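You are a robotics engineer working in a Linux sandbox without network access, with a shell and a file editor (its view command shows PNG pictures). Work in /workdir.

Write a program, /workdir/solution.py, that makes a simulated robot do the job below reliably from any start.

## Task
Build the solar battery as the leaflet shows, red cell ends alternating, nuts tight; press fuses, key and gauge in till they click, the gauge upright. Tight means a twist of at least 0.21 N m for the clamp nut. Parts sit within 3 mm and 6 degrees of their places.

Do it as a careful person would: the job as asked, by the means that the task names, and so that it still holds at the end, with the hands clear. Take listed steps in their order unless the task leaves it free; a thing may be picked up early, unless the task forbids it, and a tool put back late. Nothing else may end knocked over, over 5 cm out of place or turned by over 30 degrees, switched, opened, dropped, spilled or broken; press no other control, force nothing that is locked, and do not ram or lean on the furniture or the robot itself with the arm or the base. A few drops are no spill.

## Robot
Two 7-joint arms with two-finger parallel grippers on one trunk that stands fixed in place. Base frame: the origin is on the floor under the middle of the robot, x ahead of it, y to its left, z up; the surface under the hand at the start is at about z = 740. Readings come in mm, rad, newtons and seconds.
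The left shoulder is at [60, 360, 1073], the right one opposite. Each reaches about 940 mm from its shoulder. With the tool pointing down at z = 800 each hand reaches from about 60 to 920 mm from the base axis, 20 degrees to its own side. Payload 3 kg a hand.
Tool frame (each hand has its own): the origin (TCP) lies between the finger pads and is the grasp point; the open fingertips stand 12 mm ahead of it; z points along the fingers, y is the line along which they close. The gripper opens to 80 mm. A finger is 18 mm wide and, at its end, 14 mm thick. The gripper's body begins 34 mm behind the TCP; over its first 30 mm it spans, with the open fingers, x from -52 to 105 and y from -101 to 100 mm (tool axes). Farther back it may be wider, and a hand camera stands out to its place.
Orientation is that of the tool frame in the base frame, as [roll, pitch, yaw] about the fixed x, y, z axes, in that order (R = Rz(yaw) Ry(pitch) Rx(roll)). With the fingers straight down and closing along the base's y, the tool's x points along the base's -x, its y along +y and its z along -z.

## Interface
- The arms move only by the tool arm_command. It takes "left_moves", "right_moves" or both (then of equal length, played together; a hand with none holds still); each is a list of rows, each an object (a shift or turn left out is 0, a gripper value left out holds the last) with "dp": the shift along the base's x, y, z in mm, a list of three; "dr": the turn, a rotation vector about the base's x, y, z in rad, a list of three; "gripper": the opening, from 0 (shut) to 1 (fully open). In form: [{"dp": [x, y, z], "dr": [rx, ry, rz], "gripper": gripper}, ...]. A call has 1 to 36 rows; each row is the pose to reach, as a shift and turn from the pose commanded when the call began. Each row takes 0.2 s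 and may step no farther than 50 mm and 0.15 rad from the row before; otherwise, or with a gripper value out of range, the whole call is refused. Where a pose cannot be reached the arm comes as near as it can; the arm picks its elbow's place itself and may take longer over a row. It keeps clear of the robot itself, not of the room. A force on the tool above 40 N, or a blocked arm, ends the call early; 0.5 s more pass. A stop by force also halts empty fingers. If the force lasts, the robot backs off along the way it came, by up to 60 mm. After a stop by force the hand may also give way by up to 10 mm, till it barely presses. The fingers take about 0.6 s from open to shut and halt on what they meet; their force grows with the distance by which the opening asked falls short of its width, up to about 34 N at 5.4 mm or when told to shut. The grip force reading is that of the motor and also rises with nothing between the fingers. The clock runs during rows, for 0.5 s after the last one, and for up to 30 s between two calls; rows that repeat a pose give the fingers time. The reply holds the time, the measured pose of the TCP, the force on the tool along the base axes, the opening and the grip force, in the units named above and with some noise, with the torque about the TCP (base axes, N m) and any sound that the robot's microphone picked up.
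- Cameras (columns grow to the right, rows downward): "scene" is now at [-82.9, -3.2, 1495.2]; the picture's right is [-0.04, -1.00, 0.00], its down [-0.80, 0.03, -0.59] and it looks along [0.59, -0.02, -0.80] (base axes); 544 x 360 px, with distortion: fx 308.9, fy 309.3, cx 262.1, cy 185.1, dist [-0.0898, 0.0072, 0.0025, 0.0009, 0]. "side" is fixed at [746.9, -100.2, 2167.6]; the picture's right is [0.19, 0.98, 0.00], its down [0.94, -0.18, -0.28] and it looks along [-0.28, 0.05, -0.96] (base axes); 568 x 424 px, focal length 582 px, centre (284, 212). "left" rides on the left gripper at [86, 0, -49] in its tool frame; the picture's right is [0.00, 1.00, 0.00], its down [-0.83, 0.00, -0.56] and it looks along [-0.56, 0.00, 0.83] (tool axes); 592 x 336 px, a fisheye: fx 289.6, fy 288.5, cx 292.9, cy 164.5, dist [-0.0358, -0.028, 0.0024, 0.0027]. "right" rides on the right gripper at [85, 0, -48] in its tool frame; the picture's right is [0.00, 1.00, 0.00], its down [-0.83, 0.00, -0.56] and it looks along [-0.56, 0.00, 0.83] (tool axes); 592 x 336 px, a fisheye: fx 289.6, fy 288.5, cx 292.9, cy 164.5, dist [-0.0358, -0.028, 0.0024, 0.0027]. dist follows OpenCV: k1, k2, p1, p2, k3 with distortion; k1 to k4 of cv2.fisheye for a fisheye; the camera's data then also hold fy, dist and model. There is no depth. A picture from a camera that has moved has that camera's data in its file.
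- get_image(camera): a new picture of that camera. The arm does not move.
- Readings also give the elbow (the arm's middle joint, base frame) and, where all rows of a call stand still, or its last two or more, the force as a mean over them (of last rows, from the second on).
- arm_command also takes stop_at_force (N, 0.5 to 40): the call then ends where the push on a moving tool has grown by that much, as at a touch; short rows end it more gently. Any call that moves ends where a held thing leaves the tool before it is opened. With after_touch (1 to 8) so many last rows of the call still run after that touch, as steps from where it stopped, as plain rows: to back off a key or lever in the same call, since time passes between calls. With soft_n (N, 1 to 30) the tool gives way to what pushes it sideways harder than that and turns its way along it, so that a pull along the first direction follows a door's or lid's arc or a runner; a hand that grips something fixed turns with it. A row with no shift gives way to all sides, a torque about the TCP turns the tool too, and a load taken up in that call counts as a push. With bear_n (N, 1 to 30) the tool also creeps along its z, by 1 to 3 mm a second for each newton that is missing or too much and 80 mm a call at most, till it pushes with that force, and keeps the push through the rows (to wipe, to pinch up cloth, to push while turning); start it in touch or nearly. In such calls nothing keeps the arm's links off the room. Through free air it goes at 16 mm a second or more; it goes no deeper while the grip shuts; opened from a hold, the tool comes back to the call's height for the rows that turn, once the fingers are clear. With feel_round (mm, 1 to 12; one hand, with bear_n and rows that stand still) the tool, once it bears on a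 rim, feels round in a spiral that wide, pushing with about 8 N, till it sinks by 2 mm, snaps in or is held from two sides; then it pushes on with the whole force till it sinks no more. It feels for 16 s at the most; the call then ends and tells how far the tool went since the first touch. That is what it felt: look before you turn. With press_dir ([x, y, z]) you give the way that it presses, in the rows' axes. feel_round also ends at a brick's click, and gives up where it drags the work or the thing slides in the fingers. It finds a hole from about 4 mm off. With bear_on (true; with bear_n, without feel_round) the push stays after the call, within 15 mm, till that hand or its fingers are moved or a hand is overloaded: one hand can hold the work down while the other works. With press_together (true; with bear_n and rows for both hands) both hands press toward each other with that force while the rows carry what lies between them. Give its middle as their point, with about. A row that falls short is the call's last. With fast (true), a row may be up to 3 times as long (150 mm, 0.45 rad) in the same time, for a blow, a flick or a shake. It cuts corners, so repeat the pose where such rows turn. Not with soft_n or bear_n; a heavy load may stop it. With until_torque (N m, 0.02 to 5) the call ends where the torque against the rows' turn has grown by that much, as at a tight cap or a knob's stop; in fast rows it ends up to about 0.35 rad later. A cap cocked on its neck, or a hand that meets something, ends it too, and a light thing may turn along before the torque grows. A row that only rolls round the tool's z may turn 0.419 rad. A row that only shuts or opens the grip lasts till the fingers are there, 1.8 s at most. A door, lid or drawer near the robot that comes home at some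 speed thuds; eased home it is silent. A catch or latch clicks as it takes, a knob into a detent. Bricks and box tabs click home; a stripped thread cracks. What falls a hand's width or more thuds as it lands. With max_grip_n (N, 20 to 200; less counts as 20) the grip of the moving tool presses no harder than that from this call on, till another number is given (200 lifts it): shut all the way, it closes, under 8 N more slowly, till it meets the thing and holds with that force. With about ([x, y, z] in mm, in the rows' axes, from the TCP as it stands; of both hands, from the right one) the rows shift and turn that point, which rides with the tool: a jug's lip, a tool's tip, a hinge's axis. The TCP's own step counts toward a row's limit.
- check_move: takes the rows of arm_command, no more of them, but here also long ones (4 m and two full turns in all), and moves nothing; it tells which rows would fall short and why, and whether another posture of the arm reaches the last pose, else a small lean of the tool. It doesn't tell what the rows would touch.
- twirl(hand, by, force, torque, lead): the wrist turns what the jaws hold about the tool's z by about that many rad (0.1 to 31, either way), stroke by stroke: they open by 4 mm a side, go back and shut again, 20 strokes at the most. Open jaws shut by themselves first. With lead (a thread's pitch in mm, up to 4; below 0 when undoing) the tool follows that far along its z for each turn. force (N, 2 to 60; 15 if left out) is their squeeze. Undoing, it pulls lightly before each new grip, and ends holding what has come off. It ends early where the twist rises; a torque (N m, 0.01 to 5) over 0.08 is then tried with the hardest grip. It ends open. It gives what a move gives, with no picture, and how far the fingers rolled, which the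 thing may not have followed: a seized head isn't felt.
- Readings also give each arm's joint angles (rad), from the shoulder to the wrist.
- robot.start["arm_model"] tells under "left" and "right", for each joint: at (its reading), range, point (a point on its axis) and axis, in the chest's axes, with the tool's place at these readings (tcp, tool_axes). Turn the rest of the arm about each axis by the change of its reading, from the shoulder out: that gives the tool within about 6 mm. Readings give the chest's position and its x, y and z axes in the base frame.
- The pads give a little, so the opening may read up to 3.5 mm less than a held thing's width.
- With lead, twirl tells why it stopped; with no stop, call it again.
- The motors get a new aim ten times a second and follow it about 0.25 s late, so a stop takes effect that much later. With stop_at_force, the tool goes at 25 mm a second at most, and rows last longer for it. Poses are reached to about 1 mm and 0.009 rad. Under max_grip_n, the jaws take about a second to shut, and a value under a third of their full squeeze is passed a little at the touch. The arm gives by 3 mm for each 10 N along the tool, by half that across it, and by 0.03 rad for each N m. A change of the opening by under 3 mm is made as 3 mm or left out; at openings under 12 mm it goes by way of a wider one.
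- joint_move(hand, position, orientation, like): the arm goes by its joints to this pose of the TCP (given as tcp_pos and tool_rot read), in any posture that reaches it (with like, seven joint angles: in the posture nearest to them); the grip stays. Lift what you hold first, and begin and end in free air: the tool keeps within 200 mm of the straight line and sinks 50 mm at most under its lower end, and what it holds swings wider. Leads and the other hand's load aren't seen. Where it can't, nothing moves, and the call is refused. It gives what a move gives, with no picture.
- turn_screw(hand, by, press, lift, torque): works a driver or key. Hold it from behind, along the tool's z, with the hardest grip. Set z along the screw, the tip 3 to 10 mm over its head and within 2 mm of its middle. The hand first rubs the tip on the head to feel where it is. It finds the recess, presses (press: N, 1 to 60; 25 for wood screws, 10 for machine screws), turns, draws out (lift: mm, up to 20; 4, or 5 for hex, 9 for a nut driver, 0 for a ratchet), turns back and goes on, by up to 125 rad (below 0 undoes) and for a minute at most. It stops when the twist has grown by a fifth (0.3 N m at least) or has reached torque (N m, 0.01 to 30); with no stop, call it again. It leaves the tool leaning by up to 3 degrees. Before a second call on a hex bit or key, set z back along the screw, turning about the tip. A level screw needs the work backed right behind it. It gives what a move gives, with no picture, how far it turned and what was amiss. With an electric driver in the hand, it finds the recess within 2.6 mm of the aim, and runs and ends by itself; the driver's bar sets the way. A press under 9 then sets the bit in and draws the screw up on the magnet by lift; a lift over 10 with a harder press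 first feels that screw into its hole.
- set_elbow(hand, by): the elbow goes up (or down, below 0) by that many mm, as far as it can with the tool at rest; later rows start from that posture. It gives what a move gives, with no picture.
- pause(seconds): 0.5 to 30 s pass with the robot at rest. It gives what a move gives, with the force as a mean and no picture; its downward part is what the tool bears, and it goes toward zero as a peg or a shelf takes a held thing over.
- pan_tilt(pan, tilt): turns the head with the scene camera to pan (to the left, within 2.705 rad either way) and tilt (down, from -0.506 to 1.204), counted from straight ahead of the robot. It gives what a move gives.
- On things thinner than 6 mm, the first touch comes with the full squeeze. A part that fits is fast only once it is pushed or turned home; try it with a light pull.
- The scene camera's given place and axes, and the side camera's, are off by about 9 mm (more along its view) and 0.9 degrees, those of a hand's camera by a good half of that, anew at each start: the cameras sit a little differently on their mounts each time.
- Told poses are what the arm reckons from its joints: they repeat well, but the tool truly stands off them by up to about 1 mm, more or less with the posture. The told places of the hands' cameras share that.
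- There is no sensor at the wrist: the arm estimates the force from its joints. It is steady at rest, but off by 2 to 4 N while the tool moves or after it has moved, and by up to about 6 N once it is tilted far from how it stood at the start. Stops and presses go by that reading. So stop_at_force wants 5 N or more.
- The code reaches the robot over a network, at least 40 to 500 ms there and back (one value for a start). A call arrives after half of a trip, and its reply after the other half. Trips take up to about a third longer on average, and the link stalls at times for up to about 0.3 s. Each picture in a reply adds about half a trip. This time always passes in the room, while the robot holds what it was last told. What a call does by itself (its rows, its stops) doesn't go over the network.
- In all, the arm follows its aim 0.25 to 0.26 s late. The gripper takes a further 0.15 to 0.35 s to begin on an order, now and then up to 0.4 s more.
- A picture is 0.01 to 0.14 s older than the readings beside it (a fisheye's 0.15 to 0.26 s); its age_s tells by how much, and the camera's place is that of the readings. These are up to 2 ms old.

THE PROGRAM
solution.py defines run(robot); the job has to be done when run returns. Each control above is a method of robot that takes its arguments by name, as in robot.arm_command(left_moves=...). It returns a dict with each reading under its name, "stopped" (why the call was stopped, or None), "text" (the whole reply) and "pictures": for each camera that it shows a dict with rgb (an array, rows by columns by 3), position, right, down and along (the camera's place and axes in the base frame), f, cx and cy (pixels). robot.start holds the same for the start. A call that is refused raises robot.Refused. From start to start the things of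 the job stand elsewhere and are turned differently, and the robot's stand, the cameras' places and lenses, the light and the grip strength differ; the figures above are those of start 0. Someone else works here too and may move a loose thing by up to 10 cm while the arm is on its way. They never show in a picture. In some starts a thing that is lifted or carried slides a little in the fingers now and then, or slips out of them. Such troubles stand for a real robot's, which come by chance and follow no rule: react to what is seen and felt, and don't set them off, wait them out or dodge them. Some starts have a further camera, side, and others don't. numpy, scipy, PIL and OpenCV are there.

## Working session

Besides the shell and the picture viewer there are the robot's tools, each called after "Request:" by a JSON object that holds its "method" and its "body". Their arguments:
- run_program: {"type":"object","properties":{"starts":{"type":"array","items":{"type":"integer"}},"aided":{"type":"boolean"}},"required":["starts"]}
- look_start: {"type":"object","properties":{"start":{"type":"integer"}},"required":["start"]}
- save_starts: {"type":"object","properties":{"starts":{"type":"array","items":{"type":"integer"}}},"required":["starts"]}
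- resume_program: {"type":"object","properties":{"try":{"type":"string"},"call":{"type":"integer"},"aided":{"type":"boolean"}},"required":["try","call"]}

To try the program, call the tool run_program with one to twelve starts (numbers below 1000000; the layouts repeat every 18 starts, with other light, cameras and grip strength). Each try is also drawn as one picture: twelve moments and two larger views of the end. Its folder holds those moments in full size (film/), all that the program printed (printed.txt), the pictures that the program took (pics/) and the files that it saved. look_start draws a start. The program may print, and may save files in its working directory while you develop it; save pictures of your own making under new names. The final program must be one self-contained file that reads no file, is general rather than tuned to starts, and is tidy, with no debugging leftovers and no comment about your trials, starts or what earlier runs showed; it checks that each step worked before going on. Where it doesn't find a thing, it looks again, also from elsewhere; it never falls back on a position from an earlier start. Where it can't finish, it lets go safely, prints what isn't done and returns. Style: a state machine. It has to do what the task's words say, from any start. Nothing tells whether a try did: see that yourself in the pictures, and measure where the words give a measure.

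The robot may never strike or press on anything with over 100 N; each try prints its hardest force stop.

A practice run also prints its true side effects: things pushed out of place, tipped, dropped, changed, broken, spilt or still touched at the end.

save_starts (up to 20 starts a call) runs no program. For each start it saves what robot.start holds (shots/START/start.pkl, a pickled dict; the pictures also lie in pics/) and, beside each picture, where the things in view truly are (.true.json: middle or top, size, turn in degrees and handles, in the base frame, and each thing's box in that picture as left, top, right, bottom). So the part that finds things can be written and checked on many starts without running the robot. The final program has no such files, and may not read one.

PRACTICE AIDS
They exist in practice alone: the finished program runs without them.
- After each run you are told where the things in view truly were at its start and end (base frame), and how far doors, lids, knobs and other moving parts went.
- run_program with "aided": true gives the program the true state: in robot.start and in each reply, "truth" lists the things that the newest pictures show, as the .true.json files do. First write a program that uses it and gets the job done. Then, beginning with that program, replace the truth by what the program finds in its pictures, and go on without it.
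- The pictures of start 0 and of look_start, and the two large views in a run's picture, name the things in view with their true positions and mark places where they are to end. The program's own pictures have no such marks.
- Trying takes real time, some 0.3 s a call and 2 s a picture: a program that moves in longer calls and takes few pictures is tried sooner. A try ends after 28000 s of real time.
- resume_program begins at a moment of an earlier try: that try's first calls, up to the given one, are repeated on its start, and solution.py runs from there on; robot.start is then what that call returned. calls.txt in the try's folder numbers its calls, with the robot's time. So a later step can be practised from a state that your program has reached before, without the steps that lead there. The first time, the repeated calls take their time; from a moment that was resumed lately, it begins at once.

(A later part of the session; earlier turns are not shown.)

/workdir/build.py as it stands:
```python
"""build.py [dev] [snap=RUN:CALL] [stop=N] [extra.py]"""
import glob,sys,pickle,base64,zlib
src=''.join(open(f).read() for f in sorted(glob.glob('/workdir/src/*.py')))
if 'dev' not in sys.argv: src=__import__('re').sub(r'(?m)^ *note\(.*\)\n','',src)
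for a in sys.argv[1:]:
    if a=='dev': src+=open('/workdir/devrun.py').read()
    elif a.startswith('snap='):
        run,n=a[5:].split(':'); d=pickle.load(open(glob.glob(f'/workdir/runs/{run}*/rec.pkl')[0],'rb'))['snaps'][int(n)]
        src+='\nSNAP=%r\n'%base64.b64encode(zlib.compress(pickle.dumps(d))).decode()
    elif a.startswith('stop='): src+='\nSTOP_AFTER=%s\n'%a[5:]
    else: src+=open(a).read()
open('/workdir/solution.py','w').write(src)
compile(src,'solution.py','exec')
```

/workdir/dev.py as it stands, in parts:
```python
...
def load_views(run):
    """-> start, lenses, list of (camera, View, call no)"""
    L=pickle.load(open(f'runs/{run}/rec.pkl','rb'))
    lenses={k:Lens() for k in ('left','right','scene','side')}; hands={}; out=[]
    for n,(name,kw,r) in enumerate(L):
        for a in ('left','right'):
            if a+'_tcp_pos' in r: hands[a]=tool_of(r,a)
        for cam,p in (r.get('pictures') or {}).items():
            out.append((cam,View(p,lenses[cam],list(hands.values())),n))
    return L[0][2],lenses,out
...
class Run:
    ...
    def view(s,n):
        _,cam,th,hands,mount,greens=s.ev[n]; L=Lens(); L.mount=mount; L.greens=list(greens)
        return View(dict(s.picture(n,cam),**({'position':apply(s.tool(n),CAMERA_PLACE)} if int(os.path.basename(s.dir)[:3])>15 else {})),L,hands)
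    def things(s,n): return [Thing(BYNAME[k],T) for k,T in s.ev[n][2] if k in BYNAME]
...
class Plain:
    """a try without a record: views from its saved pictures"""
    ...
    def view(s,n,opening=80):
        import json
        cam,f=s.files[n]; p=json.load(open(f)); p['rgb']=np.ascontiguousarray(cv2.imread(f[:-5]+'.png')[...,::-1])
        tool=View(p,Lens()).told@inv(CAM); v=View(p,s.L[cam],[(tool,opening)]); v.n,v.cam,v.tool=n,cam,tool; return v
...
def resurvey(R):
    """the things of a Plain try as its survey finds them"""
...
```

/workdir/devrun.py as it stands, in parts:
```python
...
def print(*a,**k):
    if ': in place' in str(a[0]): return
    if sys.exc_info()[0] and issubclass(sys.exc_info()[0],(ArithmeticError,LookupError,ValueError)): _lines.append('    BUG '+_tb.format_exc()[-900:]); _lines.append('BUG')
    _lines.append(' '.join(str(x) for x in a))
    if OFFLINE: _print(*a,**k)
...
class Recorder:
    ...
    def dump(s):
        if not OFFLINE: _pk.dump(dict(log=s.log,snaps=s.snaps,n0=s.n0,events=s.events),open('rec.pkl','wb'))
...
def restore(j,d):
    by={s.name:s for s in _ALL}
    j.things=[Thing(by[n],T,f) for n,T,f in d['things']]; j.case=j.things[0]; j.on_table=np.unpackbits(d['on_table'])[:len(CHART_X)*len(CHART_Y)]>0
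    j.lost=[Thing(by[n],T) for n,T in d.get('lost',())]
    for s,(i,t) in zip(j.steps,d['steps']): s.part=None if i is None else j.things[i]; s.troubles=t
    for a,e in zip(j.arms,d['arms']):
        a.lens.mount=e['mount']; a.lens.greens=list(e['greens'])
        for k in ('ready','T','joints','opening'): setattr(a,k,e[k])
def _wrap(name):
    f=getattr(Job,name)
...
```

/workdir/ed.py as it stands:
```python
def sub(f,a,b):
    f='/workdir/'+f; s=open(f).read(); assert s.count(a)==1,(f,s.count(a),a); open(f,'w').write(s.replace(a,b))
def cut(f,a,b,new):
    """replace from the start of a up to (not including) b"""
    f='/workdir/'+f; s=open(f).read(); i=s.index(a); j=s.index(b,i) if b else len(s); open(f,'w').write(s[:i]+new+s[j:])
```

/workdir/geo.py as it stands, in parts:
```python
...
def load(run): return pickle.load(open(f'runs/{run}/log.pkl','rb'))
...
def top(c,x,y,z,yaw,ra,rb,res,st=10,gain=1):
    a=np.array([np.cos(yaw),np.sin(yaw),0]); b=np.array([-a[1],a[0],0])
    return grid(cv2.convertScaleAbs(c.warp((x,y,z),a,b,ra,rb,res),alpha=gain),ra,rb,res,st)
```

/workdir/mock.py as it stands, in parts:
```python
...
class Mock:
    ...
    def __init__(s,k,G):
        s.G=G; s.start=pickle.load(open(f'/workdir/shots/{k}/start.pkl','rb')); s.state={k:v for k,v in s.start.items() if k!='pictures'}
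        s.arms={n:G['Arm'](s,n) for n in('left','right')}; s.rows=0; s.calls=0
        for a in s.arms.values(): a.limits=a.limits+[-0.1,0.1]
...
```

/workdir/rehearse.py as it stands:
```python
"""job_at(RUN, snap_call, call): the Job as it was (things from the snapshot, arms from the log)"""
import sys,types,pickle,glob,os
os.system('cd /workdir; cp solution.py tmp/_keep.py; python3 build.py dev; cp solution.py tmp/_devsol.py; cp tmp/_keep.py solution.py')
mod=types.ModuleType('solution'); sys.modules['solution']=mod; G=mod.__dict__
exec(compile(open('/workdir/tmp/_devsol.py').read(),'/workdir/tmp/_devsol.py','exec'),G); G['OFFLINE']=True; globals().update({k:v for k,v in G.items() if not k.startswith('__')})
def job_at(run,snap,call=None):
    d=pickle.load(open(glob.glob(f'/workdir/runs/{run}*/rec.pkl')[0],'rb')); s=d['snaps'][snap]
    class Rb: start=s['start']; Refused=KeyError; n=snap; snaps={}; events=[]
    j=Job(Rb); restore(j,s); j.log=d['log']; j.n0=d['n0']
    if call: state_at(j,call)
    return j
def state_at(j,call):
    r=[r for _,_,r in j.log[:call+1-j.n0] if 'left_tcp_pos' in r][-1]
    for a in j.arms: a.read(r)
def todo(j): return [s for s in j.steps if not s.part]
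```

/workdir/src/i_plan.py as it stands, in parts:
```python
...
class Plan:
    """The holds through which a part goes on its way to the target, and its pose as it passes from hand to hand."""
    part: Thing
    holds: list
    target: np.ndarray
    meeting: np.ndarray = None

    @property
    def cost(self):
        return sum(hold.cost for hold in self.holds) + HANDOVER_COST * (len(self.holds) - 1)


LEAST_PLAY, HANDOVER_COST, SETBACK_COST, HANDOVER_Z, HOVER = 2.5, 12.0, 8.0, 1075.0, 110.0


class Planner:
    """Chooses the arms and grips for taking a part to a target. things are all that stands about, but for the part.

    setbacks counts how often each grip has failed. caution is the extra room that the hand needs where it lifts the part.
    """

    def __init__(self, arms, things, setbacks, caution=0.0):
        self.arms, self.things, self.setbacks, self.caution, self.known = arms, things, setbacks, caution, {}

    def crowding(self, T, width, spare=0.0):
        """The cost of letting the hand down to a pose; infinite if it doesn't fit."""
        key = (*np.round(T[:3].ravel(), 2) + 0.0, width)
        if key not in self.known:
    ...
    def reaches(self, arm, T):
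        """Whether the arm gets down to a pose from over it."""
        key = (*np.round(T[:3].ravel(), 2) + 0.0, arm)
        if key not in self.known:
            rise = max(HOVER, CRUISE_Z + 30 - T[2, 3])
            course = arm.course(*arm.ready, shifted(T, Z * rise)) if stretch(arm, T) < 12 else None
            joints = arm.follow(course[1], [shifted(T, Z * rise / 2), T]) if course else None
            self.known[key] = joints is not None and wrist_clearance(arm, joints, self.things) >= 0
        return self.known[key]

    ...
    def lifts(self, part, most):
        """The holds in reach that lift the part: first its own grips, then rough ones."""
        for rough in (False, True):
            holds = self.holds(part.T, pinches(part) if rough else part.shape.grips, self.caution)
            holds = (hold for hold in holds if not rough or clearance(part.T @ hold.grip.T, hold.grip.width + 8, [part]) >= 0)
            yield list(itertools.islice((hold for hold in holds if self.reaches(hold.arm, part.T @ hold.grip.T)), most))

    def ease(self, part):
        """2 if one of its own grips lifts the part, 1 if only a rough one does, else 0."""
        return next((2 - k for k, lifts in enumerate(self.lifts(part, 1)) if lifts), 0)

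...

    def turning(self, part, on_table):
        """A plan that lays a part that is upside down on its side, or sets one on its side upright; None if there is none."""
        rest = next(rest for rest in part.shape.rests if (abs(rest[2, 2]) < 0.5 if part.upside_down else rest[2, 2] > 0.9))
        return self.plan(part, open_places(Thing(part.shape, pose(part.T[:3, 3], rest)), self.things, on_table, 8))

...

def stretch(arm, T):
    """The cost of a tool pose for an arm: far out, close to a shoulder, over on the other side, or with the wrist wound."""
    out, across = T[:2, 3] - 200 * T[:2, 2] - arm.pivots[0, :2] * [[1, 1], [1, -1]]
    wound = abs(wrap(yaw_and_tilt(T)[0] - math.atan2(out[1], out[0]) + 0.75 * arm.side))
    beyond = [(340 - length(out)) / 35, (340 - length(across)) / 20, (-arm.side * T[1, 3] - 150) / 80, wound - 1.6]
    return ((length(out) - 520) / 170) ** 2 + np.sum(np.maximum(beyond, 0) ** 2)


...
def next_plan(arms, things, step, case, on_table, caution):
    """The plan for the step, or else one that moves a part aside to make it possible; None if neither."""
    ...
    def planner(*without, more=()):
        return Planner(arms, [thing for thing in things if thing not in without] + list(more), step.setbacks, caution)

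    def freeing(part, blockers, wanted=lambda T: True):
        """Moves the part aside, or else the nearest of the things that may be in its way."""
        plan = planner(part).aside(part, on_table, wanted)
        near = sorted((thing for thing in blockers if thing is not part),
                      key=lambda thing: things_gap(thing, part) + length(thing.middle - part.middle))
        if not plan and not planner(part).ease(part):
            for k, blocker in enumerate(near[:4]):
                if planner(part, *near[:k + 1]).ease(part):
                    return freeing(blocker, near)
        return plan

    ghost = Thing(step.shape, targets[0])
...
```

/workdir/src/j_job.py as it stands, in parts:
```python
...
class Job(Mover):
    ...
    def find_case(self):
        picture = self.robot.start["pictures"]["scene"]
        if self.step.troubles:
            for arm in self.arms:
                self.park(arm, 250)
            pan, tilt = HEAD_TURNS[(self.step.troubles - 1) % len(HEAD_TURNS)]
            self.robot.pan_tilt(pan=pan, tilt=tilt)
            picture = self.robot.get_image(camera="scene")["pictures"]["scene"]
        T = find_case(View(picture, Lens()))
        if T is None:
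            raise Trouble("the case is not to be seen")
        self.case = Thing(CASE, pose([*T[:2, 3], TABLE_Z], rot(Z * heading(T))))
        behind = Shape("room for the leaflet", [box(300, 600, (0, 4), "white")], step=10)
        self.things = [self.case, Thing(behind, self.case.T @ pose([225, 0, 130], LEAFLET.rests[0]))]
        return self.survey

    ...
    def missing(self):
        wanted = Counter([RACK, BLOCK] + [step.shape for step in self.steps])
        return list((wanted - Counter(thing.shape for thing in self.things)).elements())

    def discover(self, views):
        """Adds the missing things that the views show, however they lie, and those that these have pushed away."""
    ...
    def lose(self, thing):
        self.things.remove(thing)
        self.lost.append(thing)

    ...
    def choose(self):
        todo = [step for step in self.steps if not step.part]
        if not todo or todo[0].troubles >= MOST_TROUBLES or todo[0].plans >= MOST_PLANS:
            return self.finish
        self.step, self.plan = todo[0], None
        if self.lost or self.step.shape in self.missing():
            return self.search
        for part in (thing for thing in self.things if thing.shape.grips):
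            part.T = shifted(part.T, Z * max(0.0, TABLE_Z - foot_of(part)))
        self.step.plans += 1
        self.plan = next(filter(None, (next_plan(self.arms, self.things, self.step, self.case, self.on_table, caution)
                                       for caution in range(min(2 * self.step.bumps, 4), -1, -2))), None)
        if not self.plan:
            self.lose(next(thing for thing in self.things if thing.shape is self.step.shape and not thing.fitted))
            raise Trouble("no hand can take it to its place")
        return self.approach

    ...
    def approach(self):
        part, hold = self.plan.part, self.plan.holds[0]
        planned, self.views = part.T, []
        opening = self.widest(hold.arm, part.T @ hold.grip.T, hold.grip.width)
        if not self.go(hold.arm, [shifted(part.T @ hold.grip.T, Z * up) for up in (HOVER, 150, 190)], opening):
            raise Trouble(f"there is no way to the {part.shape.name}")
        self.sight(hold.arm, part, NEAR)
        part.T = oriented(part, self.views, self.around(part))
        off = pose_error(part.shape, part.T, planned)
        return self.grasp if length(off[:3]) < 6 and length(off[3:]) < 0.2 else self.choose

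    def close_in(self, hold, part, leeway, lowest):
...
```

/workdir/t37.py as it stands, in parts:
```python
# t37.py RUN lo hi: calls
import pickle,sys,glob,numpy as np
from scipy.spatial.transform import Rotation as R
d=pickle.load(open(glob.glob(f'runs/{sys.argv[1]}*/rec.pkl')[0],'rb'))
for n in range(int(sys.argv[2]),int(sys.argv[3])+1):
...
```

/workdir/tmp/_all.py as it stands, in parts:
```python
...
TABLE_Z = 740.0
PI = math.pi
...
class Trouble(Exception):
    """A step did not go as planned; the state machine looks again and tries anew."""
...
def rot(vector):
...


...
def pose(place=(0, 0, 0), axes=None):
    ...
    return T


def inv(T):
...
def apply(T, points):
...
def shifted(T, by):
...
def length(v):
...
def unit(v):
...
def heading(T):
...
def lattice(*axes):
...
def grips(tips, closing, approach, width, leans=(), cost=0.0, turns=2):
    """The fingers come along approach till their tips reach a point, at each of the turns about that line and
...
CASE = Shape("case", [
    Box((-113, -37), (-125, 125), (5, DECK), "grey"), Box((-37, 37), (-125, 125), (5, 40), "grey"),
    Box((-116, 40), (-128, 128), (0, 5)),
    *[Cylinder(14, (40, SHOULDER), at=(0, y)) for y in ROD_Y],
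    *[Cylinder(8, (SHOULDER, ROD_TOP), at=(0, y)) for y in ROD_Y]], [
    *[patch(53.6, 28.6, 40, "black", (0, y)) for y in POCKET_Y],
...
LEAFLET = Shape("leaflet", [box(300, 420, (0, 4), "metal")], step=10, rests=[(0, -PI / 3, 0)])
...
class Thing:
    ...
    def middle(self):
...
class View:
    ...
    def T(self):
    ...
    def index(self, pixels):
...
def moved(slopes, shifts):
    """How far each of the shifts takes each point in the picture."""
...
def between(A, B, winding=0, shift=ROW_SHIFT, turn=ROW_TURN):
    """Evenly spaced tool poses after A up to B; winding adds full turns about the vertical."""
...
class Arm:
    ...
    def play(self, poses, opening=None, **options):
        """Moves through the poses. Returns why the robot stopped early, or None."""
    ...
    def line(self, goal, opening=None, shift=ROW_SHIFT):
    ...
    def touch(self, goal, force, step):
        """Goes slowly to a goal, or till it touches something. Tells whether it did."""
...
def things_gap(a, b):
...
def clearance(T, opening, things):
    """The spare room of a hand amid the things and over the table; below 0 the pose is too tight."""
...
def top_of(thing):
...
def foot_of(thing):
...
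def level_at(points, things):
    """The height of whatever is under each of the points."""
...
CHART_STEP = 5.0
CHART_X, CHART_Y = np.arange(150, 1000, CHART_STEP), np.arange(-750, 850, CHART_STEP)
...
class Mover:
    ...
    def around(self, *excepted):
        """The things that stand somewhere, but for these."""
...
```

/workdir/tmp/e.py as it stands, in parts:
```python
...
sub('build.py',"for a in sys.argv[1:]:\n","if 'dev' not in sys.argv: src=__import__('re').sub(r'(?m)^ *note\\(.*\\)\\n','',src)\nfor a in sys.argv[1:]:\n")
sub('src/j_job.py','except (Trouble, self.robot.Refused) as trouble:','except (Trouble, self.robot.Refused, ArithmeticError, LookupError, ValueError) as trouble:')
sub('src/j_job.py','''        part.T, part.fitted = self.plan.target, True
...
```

```bash
cd /workdir; export OMP_NUM_THREADS=1 OPENBLAS_NUM_THREADS=1; cat > mksnap.py <<'E'
"""snapshot for a try without a record: mk(RUN, start, call, done steps, moved={name:(x,y,yaw)})"""
from dev import *
import dev; dev.note=lambda *a:None
def mk(run,k,call,done,moved={}):
    R=Plain(run); j=resurvey(R); start=pickle.load(open(f'shots/{k}/start.pkl','rb')); start.pop('pictures')
    for s in j.steps[:done]:
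        s.part=next(t for t in j.things if t.shape is s.shape and not t.fitted); s.part.T=j.case.T@s.place; s.part.fitted=True
    for name,(x,y,yaw) in moved.items():
        t=next(t for t in j.things if t.shape.name==name and not t.fitted); t.T=pose([x,y,TABLE_Z],rot(Z*np.radians(yaw)))
    for t in [t for t in j.things if t.shape is j.steps[done].shape and not t.fitted][:1]: j.things.remove(t)
    j.step=j.steps[done]; j.discover([R.view(n) for n in R.ns[-6:]])
    print([(t.shape.name,t.middle.round(),round(t.quality,2)) for t in j.things if t.shape in (j.step.shape,LEAFLET,CASE) and not t.fitted],j.missing())
    class Rb: pass
    Rb.start=start; arms=[Arm(Rb,'right'),Arm(Rb,'left')]
    snap=dict(n=call,start=start,things=[(t.shape.name,t.T,t.fitted) for t in j.things],steps=[(j.things.index(s.part) if s.part else None,0) for s in j.steps],lost=[],on_table=np.packbits(j.on_table),
        arms=[dict(mount=R.L[a.name].mount,greens=list(R.L[a.name].greens),ready=a.ready) for a in arms])
    pickle.dump(dict(log=[('start',{},start)],snaps={call:snap},n0=0,events=[]),open(R.dir+'/rec.pkl','wb'))
E
python3 -c "
from mksnap import *
mk('030_start101',101,502,11,{'pressure plate':(660,-261,180)})"
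python3 - <<'E'
from ed import *
sub('devrun.py',"        for k in ('ready','T','joints','opening'): setattr(a,k,e[k])","        for k in ('ready','T','joints','opening'):\n            if k in e: setattr(a,k,e[k])")
sub('src/i_plan.py','''    """The holds through which a part goes on its way to the target, and its pose as it passes from hand to hand."""
    part: Thing
    holds: list
    target: np.ndarray
    meeting: np.ndarray = None
''','''    """The holds through which a part goes on its way to the target, and its pose as it passes from hand to hand.

    A part that is dragged is not gripped: the fingertips bear on its top.
    """
    part: Thing
    holds: list
    target: np.ndarray
    meeting: np.ndarray = None
    dragged: bool = False
''')
sub('src/i_plan.py','''HOVER = 2.5, 12.0, 8.0, 1075.0, 110.0
''','''HOVER = 2.5, 12.0, 8.0, 1075.0, 110.0
LEAST_OUTREACH, DRAG_STRIDE = 305.0, 15.0
''')
sub('src/i_plan.py','''caution is the extra room that the hand needs where it lifts the part.
    """''','''caution is the extra room that the hand needs where it lifts the part,
    and keeps the wrist farther from the shoulder too.
    """''')
sub('src/i_plan.py','''            course = arm.course(*arm.ready, shifted(T, Z * rise)) if stretch(arm, T) < 12 else None
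''','''            easy = stretch(arm, T) < 12 and length(outreach(arm, T)[0]) > LEAST_OUTREACH + 6 * self.caution
            course = arm.course(*arm.ready, shifted(T, Z * rise)) if easy else None
''')
sub('src/i_plan.py','''def stretch(arm, T):
''','''def outreach(arm, T):
    """The level ways to the wrist from the arm's own shoulder and from the other one."""
    return T[:2, 3] - 200 * T[:2, 2] - arm.pivots[0, :2] * [[1, 1], [1, -1]]


def stretch(arm, T):
''')
sub('src/i_plan.py','out, across = T[:2, 3] - 200 * T[:2, 2] - arm.pivots[0, :2] * [[1, 1], [1, -1]]','out, across = outreach(arm, T)')
sub('src/i_plan.py','''    def turning(self, part, on_table):
''','''    def dragging(self, part, on_table):
        """A plan that drags a part that lies too tightly for any grip to the nearest place where it can be lifted, or None."""
        holds = self.holds(part.T, bearings(part))
        ways = [(rot(Z * (heading(self.things[0].T) + turn)) @ X * DRAG_STRIDE, holds) for turn in np.arange(16) * PI / 8]
        ways = [(way, holds) for way, holds in ways if top_of(part) - foot_of(part) < max(
            30, 0.6 * np.ptp(apply(part.T, part.shape.hull) @ unit(way)))]
        for strides in range(1, 18):
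            ways = [(way, [hold for hold in holds if self.crowding(shifted(part.T, strides * way) @ hold.grip.T, 8) < math.inf])
                    for way, holds in ways if holds and can_slide(part, strides * way, self.things, on_table)]
            for way, holds in ways if strides % 2 == 0 else ():
                target, short = shifted(part.T, strides * way), Thing(part.shape, shifted(part.T, (strides - 1) * way))
                plan = next(filter(self.works, (Plan(part, [hold], target, dragged=True) for hold in holds)), None)
                if plan and self.ease(short) and self.ease(Thing(part.shape, target)):
                    return plan
        return None

    def turning(self, part, on_table):
''')
sub('src/i_plan.py','''def outreach(arm, T):''','''def bearings(part):
    """The ways in which the fingertips can bear on the top of a part, near its middle."""
    spots = part.middle + lattice((-10, 0, 10), (-10, 0, 10), [0])
    spots[:, 2] = level_at(spots, [part])
    return [grip for spot, turn in itertools.product(spots[spots[:, 2] > part.middle[2]], np.arange(8) * PI / 8)
            for grip in grips(apply(inv(part.T), spot), (rot(Z * turn) @ Y) @ part.T[:3, :3], -part.T[2, :3], 8,
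                              (0.15, 0.3, 0.5), length((spot - part.middle)[:2]) / 2)]


def can_slide(part, way, things, on_table):
    """Whether the part, shifted so, is on the table and no deeper in any of the things than it seems to be now."""
    there = Thing(part.shape, shifted(part.T, way))
    cells = np.rint((apply(there.T, part.shape.hull)[:, :2] - [CHART_X[0], CHART_Y[0]]) / CHART_STEP).T
    return (ndimage.map_coordinates(on_table.reshape(len(CHART_X), -1), cells, order=0).all()
            and all(things_gap(there, thing) > min(2, things_gap(part, thing)) - 1 for thing in things))


def outreach(arm, T):''')
sub('src/i_plan.py','''        """Moves the part aside, or else the nearest of the things that may be in its way."""''','''        """Moves the part aside, or else the nearest of the things that may be in its way, or else drags it out."""''')
sub('src/i_plan.py','''                    return freeing(blocker, near)
        return plan
''','''                    plan = freeing(blocker, near)
                    break
            return plan or planner(part).dragging(part, on_table)
        return plan
''')
sub('src/j_job.py','''for caution in range(min(2 * self.step.bumps, 4), -1, -2))), None)''','''for caution in (4, 2, 0) if caution <= 2 * self.step.bumps + self.step.troubles - 1 or not caution)), None)''')
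sub('src/j_job.py','''        return self.grasp if length(off[:3]) < 6 and length(off[3:]) < 0.2 else self.choose
''','''        if length(off[:3]) > 6 or length(off[3:]) > 0.2:
            return self.choose
        return self.drag if self.plan.dragged else self.grasp

    def drag(self):
        part, hold = self.plan.part, self.plan.holds[0]
        arm, start = hold.arm, part.T @ hold.grip.T
        arm.line(shifted(start, Z * 20), hold.grip.width)
        if not arm.touch(shifted(start, -Z * 8), 6, 2) or arm.T[2, 3] > start[2, 3] + 6:
            raise Trouble(f"the fingertips did not come to bear on the {part.shape.name}")
        end = shifted(arm.T, (self.plan.target - part.T)[:3, 3] * [1, 1, 0])
        arm.play([arm.T] * 3 + between(arm.T, end, shift=8) + [end], bear_n=12, press_dir=[0, 0, -1])
        arm.line(shifted(arm.T, Z * 75), shift=20)
        part.T = self.plan.target
        self.lose(part)
        return self.choose
''')
E
python3 t35.py 030_start101:502 025_start87:580
```

```text
[('case', array([482., 149., 821.]), 0.0), ('leaflet', array([743., 156., 871.]), 0.79), ('cell', array([596., 131., 757.]), 0.79)] []
== 030_start101 502 cell
  part [596. 131. 758.] in case [ 76. -18.  18.] up [-0.16  0.99 -0.  ] foot 0 own 0 pinch 0 ease 0 [('case', 2), ('cell', 13), ('insulating plate', 11), ('insulating plate', 15)]
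  plan ('cell', [('left', 8, False, array([-0.44, -0.18, -0.88]))], array([616., 189., 758.])) 26.9
== 025_start87 580 nut
  part [ 335. -469.  749.] in case [-185. -419.    9.] up [-0. -0.  1.] foot 0 own 12 pinch 1440 ease 1 []
  plan ('nut', [('right', 30, True, array([-0.39, -0.  , -0.92]))], array([ 380., -300.,  740.])) 2.5
```

```bash
cd /workdir; export OMP_NUM_THREADS=1 OPENBLAS_NUM_THREADS=1; python3 - <<'E'
from ed import *
cut('src/i_plan.py','    def dragging(self, part, on_table):','    def turning(self','''    def dragging(self, part, on_table, case):
        """A plan that drags a part that lies too tightly for any grip to the nearest place where it can be lifted, or None.

        It is not dragged in a way in which it might topple.
        """
        careful = Planner(self.arms, self.things, self.setbacks, MOST_CAUTION)
        ways = [rot(Z * (heading(case.T) + turn)) @ X for turn in np.arange(16) * PI / 8]
        extents, holds = np.ptp(apply(part.T, part.shape.hull) @ np.transpose(ways), axis=0), self.holds(part.T, bearings(part))
        ways = [(way, holds) for way, extent in zip(ways, extents) if top_of(part) - foot_of(part) < max(30, 0.6 * extent)]
        for distance in range(15, 271, 15):
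            ways = [(way, [hold for hold in holds
                           if self.crowding(shifted(part.T, distance * way) @ hold.grip.T, hold.grip.width) < math.inf])
                    for way, holds in ways if holds and can_slide(part, distance * way, self.things, on_table)]
            for way, holds in ways if distance % 30 == 0 else ():
                plans = (Plan(part, [hold], shifted(part.T, distance * way), dragged=True) for hold in holds)
                if (plan := next(filter(self.works, plans), None)) and all(
                        careful.ease(Thing(part.shape, shifted(plan.target, -short * way))) for short in (15, 0)):
                    return plan
        return None

''')
sub('src/i_plan.py','LEAST_OUTREACH, DRAG_STRIDE = 305.0, 15.0','LEAST_OUTREACH, MOST_CAUTION = 305.0, 4')
sub('src/i_plan.py','planner(part).dragging(part, on_table)','planner(part).dragging(part, on_table, case)')
cut('src/j_job.py','        self.plan = next(filter(None, (next_plan','        if not self.plan:','''        cautions = range(min(2 * (self.step.bumps + self.step.troubles // 2), MOST_CAUTION), -1, -2)
        self.plan = next(filter(None, (next_plan(self.arms, self.things, self.step, self.case, self.on_table, caution)
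                                       for caution in cautions)), None)
''')
E
cat > t59.py <<'E'
from rehearse import *
import time
j=job_at('030_start101',502); st=todo(j)[0]
for k in range(4):
    t0=time.time(); pl=next_plan(j.arms,j.things,st,j.case,j.on_table,0)
    print('plan',pl and (pl.dragged,pl.part.middle.round(),[(h.arm.name,round(h.grip.width),h.grip.rough,(pl.part.T@h.grip.T)[:3,1:3].T.round(2).tolist(),round(clearance(pl.part.T@h.grip.T,h.grip.width+5,j.around(pl.part)),1)) for h in pl.holds],apply(pl.target,pl.part.shape.middle).round(0)),round(time.time()-t0,1))
    if not pl or len(pl.holds)>1: break
    pl.part.T=pl.target
E
python3 t59.py
```

```text
plan (True, array([596., 131., 757.]), [('left', 8, False, [[0.38, 0.92, -0.0], [-0.44, 0.18, -0.88]], np.float64(4.0))], array([617., 110., 757.])) 51.3
plan (False, array([617., 110., 757.]), [('right', 75, True, [[-0.7, -0.71, 0.07], [0.06, -0.15, -0.99]], np.float64(3.1))], array([ 360., -220.,  758.])) 4.3
plan (False, array([ 360., -220.,  758.]), [('left', 52, False, [[0.97, 0.17, -0.16], [-0.16, -0.02, -0.99]], np.float64(6.9)), ('right', 52, False, [[0.97, 0.17, -0.16], [-0.14, 0.98, 0.15]], -20.0)], array([520.,  83., 806.])) 0.6
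```

```bash
cd /workdir; export OMP_NUM_THREADS=1 OPENBLAS_NUM_THREADS=1; python3 - <<'E'
from ed import *
sub('src/i_plan.py','''                        careful.ease(Thing(part.shape, shifted(plan.target, -short * way))) for short in (15, 0)):''','''                        next(careful.lifts(Thing(part.shape, shifted(plan.target, -short * way)), 1)) for short in (15, 0)):''')
sub('src/i_plan.py','to the nearest place where it can be lifted, or None.','to the nearest place where its own grips fit, or None.')
E
python3 t59.py
```

```text
plan (True, array([596., 131., 757.]), [('left', 8, False, [[0.38, 0.92, -0.0], [-0.44, 0.18, -0.88]], np.float64(7.1))], array([596., 371., 757.])) 18.7
plan (False, array([596., 371., 757.]), [('left', 52, False, [[0.97, 0.17, -0.16], [-0.13, -0.17, -0.98]], np.float64(5.9)), ('right', 52, False, [[0.97, 0.17, -0.16], [-0.14, 0.98, 0.15]], -20.0)], array([520.,  83., 806.])) 0.6
```

```bash
cd /workdir; python3 build.py dev snap=030_start101:502 stop=12; cp solution.py tmp/sol_101.py
```

```text
(no output)
```

Request:
{"method": "resume_program", "body": {"try": "030_start101", "call": 502}}

```text
start 101: the program ran to its end; ended at 1315 s after 54 calls; force stops 0; side effects: none; picture: runs/032_start101/film.png
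truly, at the start (base frame, mm): battery cell middle [627.0, 479.0, 798.0], turned -175.0 degrees; battery cell middle [369.0, 360.0, 798.0], turned 148.0 degrees; battery cell middle [445.0, 627.0, 798.0], turned 154.0 degrees; battery cell middle [614.0, 328.0, 798.0], turned 85.0 degrees; insulating plate middle [463.0, 523.0, 782.0], turned -90.0 degrees; copper link middle [337.0, -48.0, 749.0], turned 18.0 degrees; insulating plate middle [463.0, 478.0, 782.0], turned -90.0 degrees; copper link middle [452.0, -186.0, 749.0], turned -44.0 degrees; insulating plate middle [463.0, 433.0, 782.0], turned -90.0 degrees; copper link middle [269.0, -251.0, 749.0], turned -90.0 degrees; red terminal middle [434.0, -26.0, 761.0], turned -93.0 degrees; black terminal middle [424.0, -121.0, 761.0], turned -151.0 degrees; pressure plate middle [342.0, 128.0, 746.0], turned 92.0 degrees; clamp nut middle [509.0, -292.0, 748.0], turned -163.0 degrees; clamp nut middle [572.0, -281.0, 748.0], turned -43.0 degrees; red fuse middle [342.0, -124.0, 744.0], turned 176.0 degrees
truly, at the end (base frame, mm): battery cell middle [520.0, 84.0, 806.0], turned 90.0 degrees; battery cell middle [520.0, 128.0, 806.0], turned -91.0 degrees; battery cell middle [521.0, 172.0, 806.0], turned 90.0 degrees; battery cell middle [520.0, 216.0, 806.0], turned -90.0 degrees; insulating plate middle [521.0, 194.0, 785.0], turned -90.0 degrees; copper link middle [337.0, -48.0, 749.0], turned 18.0 degrees; insulating plate middle [520.0, 150.0, 785.0], turned -90.0 degrees; copper link middle [452.0, -186.0, 749.0], turned -44.0 degrees; insulating plate middle [520.0, 106.0, 785.0], turned -90.0 degrees; copper link middle [269.0, -251.0, 749.0], turned -90.0 degrees; red terminal middle [434.0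, -26.0, 761.0], turned -93.0 degrees; black terminal middle [424.0, -121.0, 761.0], turned -151.0 degrees; pressure plate middle [660.0, -261.0, 746.0], turned 90.0 degrees; clamp nut middle [509.0, -292.0, 748.0], turned -163.0 degrees; clamp nut middle [572.0, -281.0, 748.0], turned -43.0 degrees; red fuse middle [440.0, 248.0, 777.0], turned -90.0 degrees
STOP at call 556
not done: link, link, link, red terminal, black terminal, pressure plate, nut, nut
calls 556 cpu 33 done 12 troubles []
```

```bash
cd /workdir; d=$(ls -d runs/0*_start101 | tail -1); cat $d/log.txt | cut -c1-220 | head -50; python3 t37.py $(basename $d) 503 514 | cut -c1-150
```

```text
@502 cell at [596. 131. 758.] left w8 p[ 7. 28. 61.] z[-0.26 -0.93 -0.25] to [586. 429. 758.] yaw -0.4 cpu 24
    sight 504 [ 0.4 -0.2 -1. ] [ 0.1 -0.2  0.2] 0.88 
    case [-0.01  0.3   1.06] 0.72 748
    FOUND cell [597. 364. 753.] up [ 0.  1. -0.] 0.81
@516 cell at [597. 364. 754.] left w52 p[ 0.  3. 52.] z[ 0. -1.  0.] > w52 p[ 0. -0. 97.] z[ 0.    0.15 -0.99] to [520.  83. 748.] yaw 1.6 cpu 30
    sight 520 [-0.4  0.1  0.3] [-0.4 -0.1 -0. ] 0.86 
    sight 522 [ 0.1  0.  -0.2] [-0.2  0.   0. ] 0.83 
    sight 525 [-0.   0.1  0.2] [0.2 0.  0. ] 0.69 
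    in hand 527 [-0.  -0.3 -0. ] roll 0.0 0.57 -0.25 
    in hand 530 [ 0.  0. -0.] roll 0.0 0.59 -0.01 
    sight 532 [ 1.9 -0.2  1. ] [0.1 0.1 0.2] 0.84 
    sight 534 [-0.  -0.1  0.1] [ 0.  -0.  -0.2] 0.8 
    sight 537 [0.1 0.1 0.4] [0.1 0.  0.3] 0.68 
    in hand 541 [-0.7  0.4 -0. ] roll 0.0 0.83 -0.25 
    in hand 546 [ 0.3 -0.1 -0. ] roll 0.0 0.85 -0.18 
    case [ 0.49 -0.82  1.24] 0.71 224
    case [ 0.49 -0.82  1.24] 0.71 224
    in hand 548 [ 0.  -0.2 -0. ] roll 0.0 0.79 -0.16 
    case [ 0.36 -0.89  1.22] 0.6 440
    sunk [ 0.24  1.05 30.81] [0.4 1.7 2.5]
      [551] arm_command: the right went: [-1.1, 1.8, -0.1]
    felt [-0.06  2.25 -0.79] [-2.2  5.9  5.3]
    case [ 0.06 -0.75  1.3 ] 0.5 413
    check [ 0.28  2.88 -1.09] [1.1 0.1 0.1] 0.68 
STOP at call 556
not done: link, link, link, red terminal, black terminal, pressure plate, nut, nut
calls 556 cpu 33 done 12 troubles []
503 arm_c left 13 dp [ 187. -339. -186.] g 26 -> [607. 131. 894.] [-0.44  0.19 -0.88] 26.1 [2. 2. 2.] 
505 arm_c left 4 dp [  1.  -1. -91.] g 8 -> [608. 130. 804.] [-0.44  0.19 -0.88] 7.9 [0. 1. 1.] 
506 arm_c left 16 dp [ -0.   0. -28.] g None -> [608. 130. 786.] [-0.44  0.18 -0.88] 7.9 [1. 2. 2.] stopped in row 12 (left hand): the force
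507 arm_c left 35 dp [  0. 240.   0.] g None -> [610. 369. 782.] [-0.44  0.18 -0.88] 8.6 [ 1. -3. 12.] 
508 arm_c left 5 dp [ 0.  0. 75.] g None -> [607. 370. 852.] [-0.44  0.18 -0.88] 7.9 [0. 1. 1.] 
509 arm_c left 13 dp [-22.  39.  88.] g None -> [586. 409. 940.] [-0.04  0.14 -0.99] 7.9 [0. 1. 1.] 
511 arm_c left 2 dp [ 0.  0. 43.] g None -> [586. 409. 983.] [-0.04  0.14 -0.99] 7.9 [ 1. -0.  0.] 
512 joint left 1 dp 0 g None -> [586. 409. 983.] [-0.04  0.14 -0.99] 7.9 [1. 1. 2.] 
513 arm_c left 13 dp [-29. -38. -43.] g None -> [557. 371. 940.] [-0.15  0.   -0.99] 7.9 [0. 1. 1.] 
```

```bash
cd /workdir && ls && wc -l src/*.py
```

```text
base.py
build.py
crop.py
dev.py
devrun.py
dims.py
dims2.py
e1.py
e2.py
e3.py
ed.py
ex1.py
ex2.py
felt.py
fix.sh
geo.py
lg.py
lint.py
mksnap.py
mock.py
old
pics
rehearse.py
runs
sfm.py
shots
smoke.py
solution.py
src
start0
stats.py
t1.py
t10.py
t11.py
t12.py
t13.py
t14.py
t15.py
t16.py
t17.py
t18.py
t19.py
t2.py
t20.py
t21.py
t22.py
t23.py
t24.py
t25.py
t26.py
t27.py
t28.py
t29.py
t3.py
t30.py
t31.py
t32.py
t33.py
t34.py
t35.py
t36.py
t37.py
t38.py
t4.py
t40.py
t41.py
t42.py
t43.py
t44.py
t45.py
t46.py
t47.py
t48.py
t49.py
t5.py
t50.py
t51.py
t52.py
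t53.py
t54.py
t55.py
t56.py
t57.py
t58.py
t59.py
t6.py
t6split.py
t7.py
t8.py
t9.py
tmp
top.py
tr.sh
up.py
verify.py
verify.sh
vw.py
x_dbg.py
x_drop.py
x_hook.py
x_torque.py
x_wring.py
   104 src/a_geometry.py
   329 src/b_models.py
    58 src/c_hand.py
   417 src/d_vision.py
   169 src/e_arm.py
    67 src/f_room.py
   292 src/g_finder.py
   136 src/h_motion.py
   337 src/i_plan.py
   491 src/j_job.py
  2400 total
```

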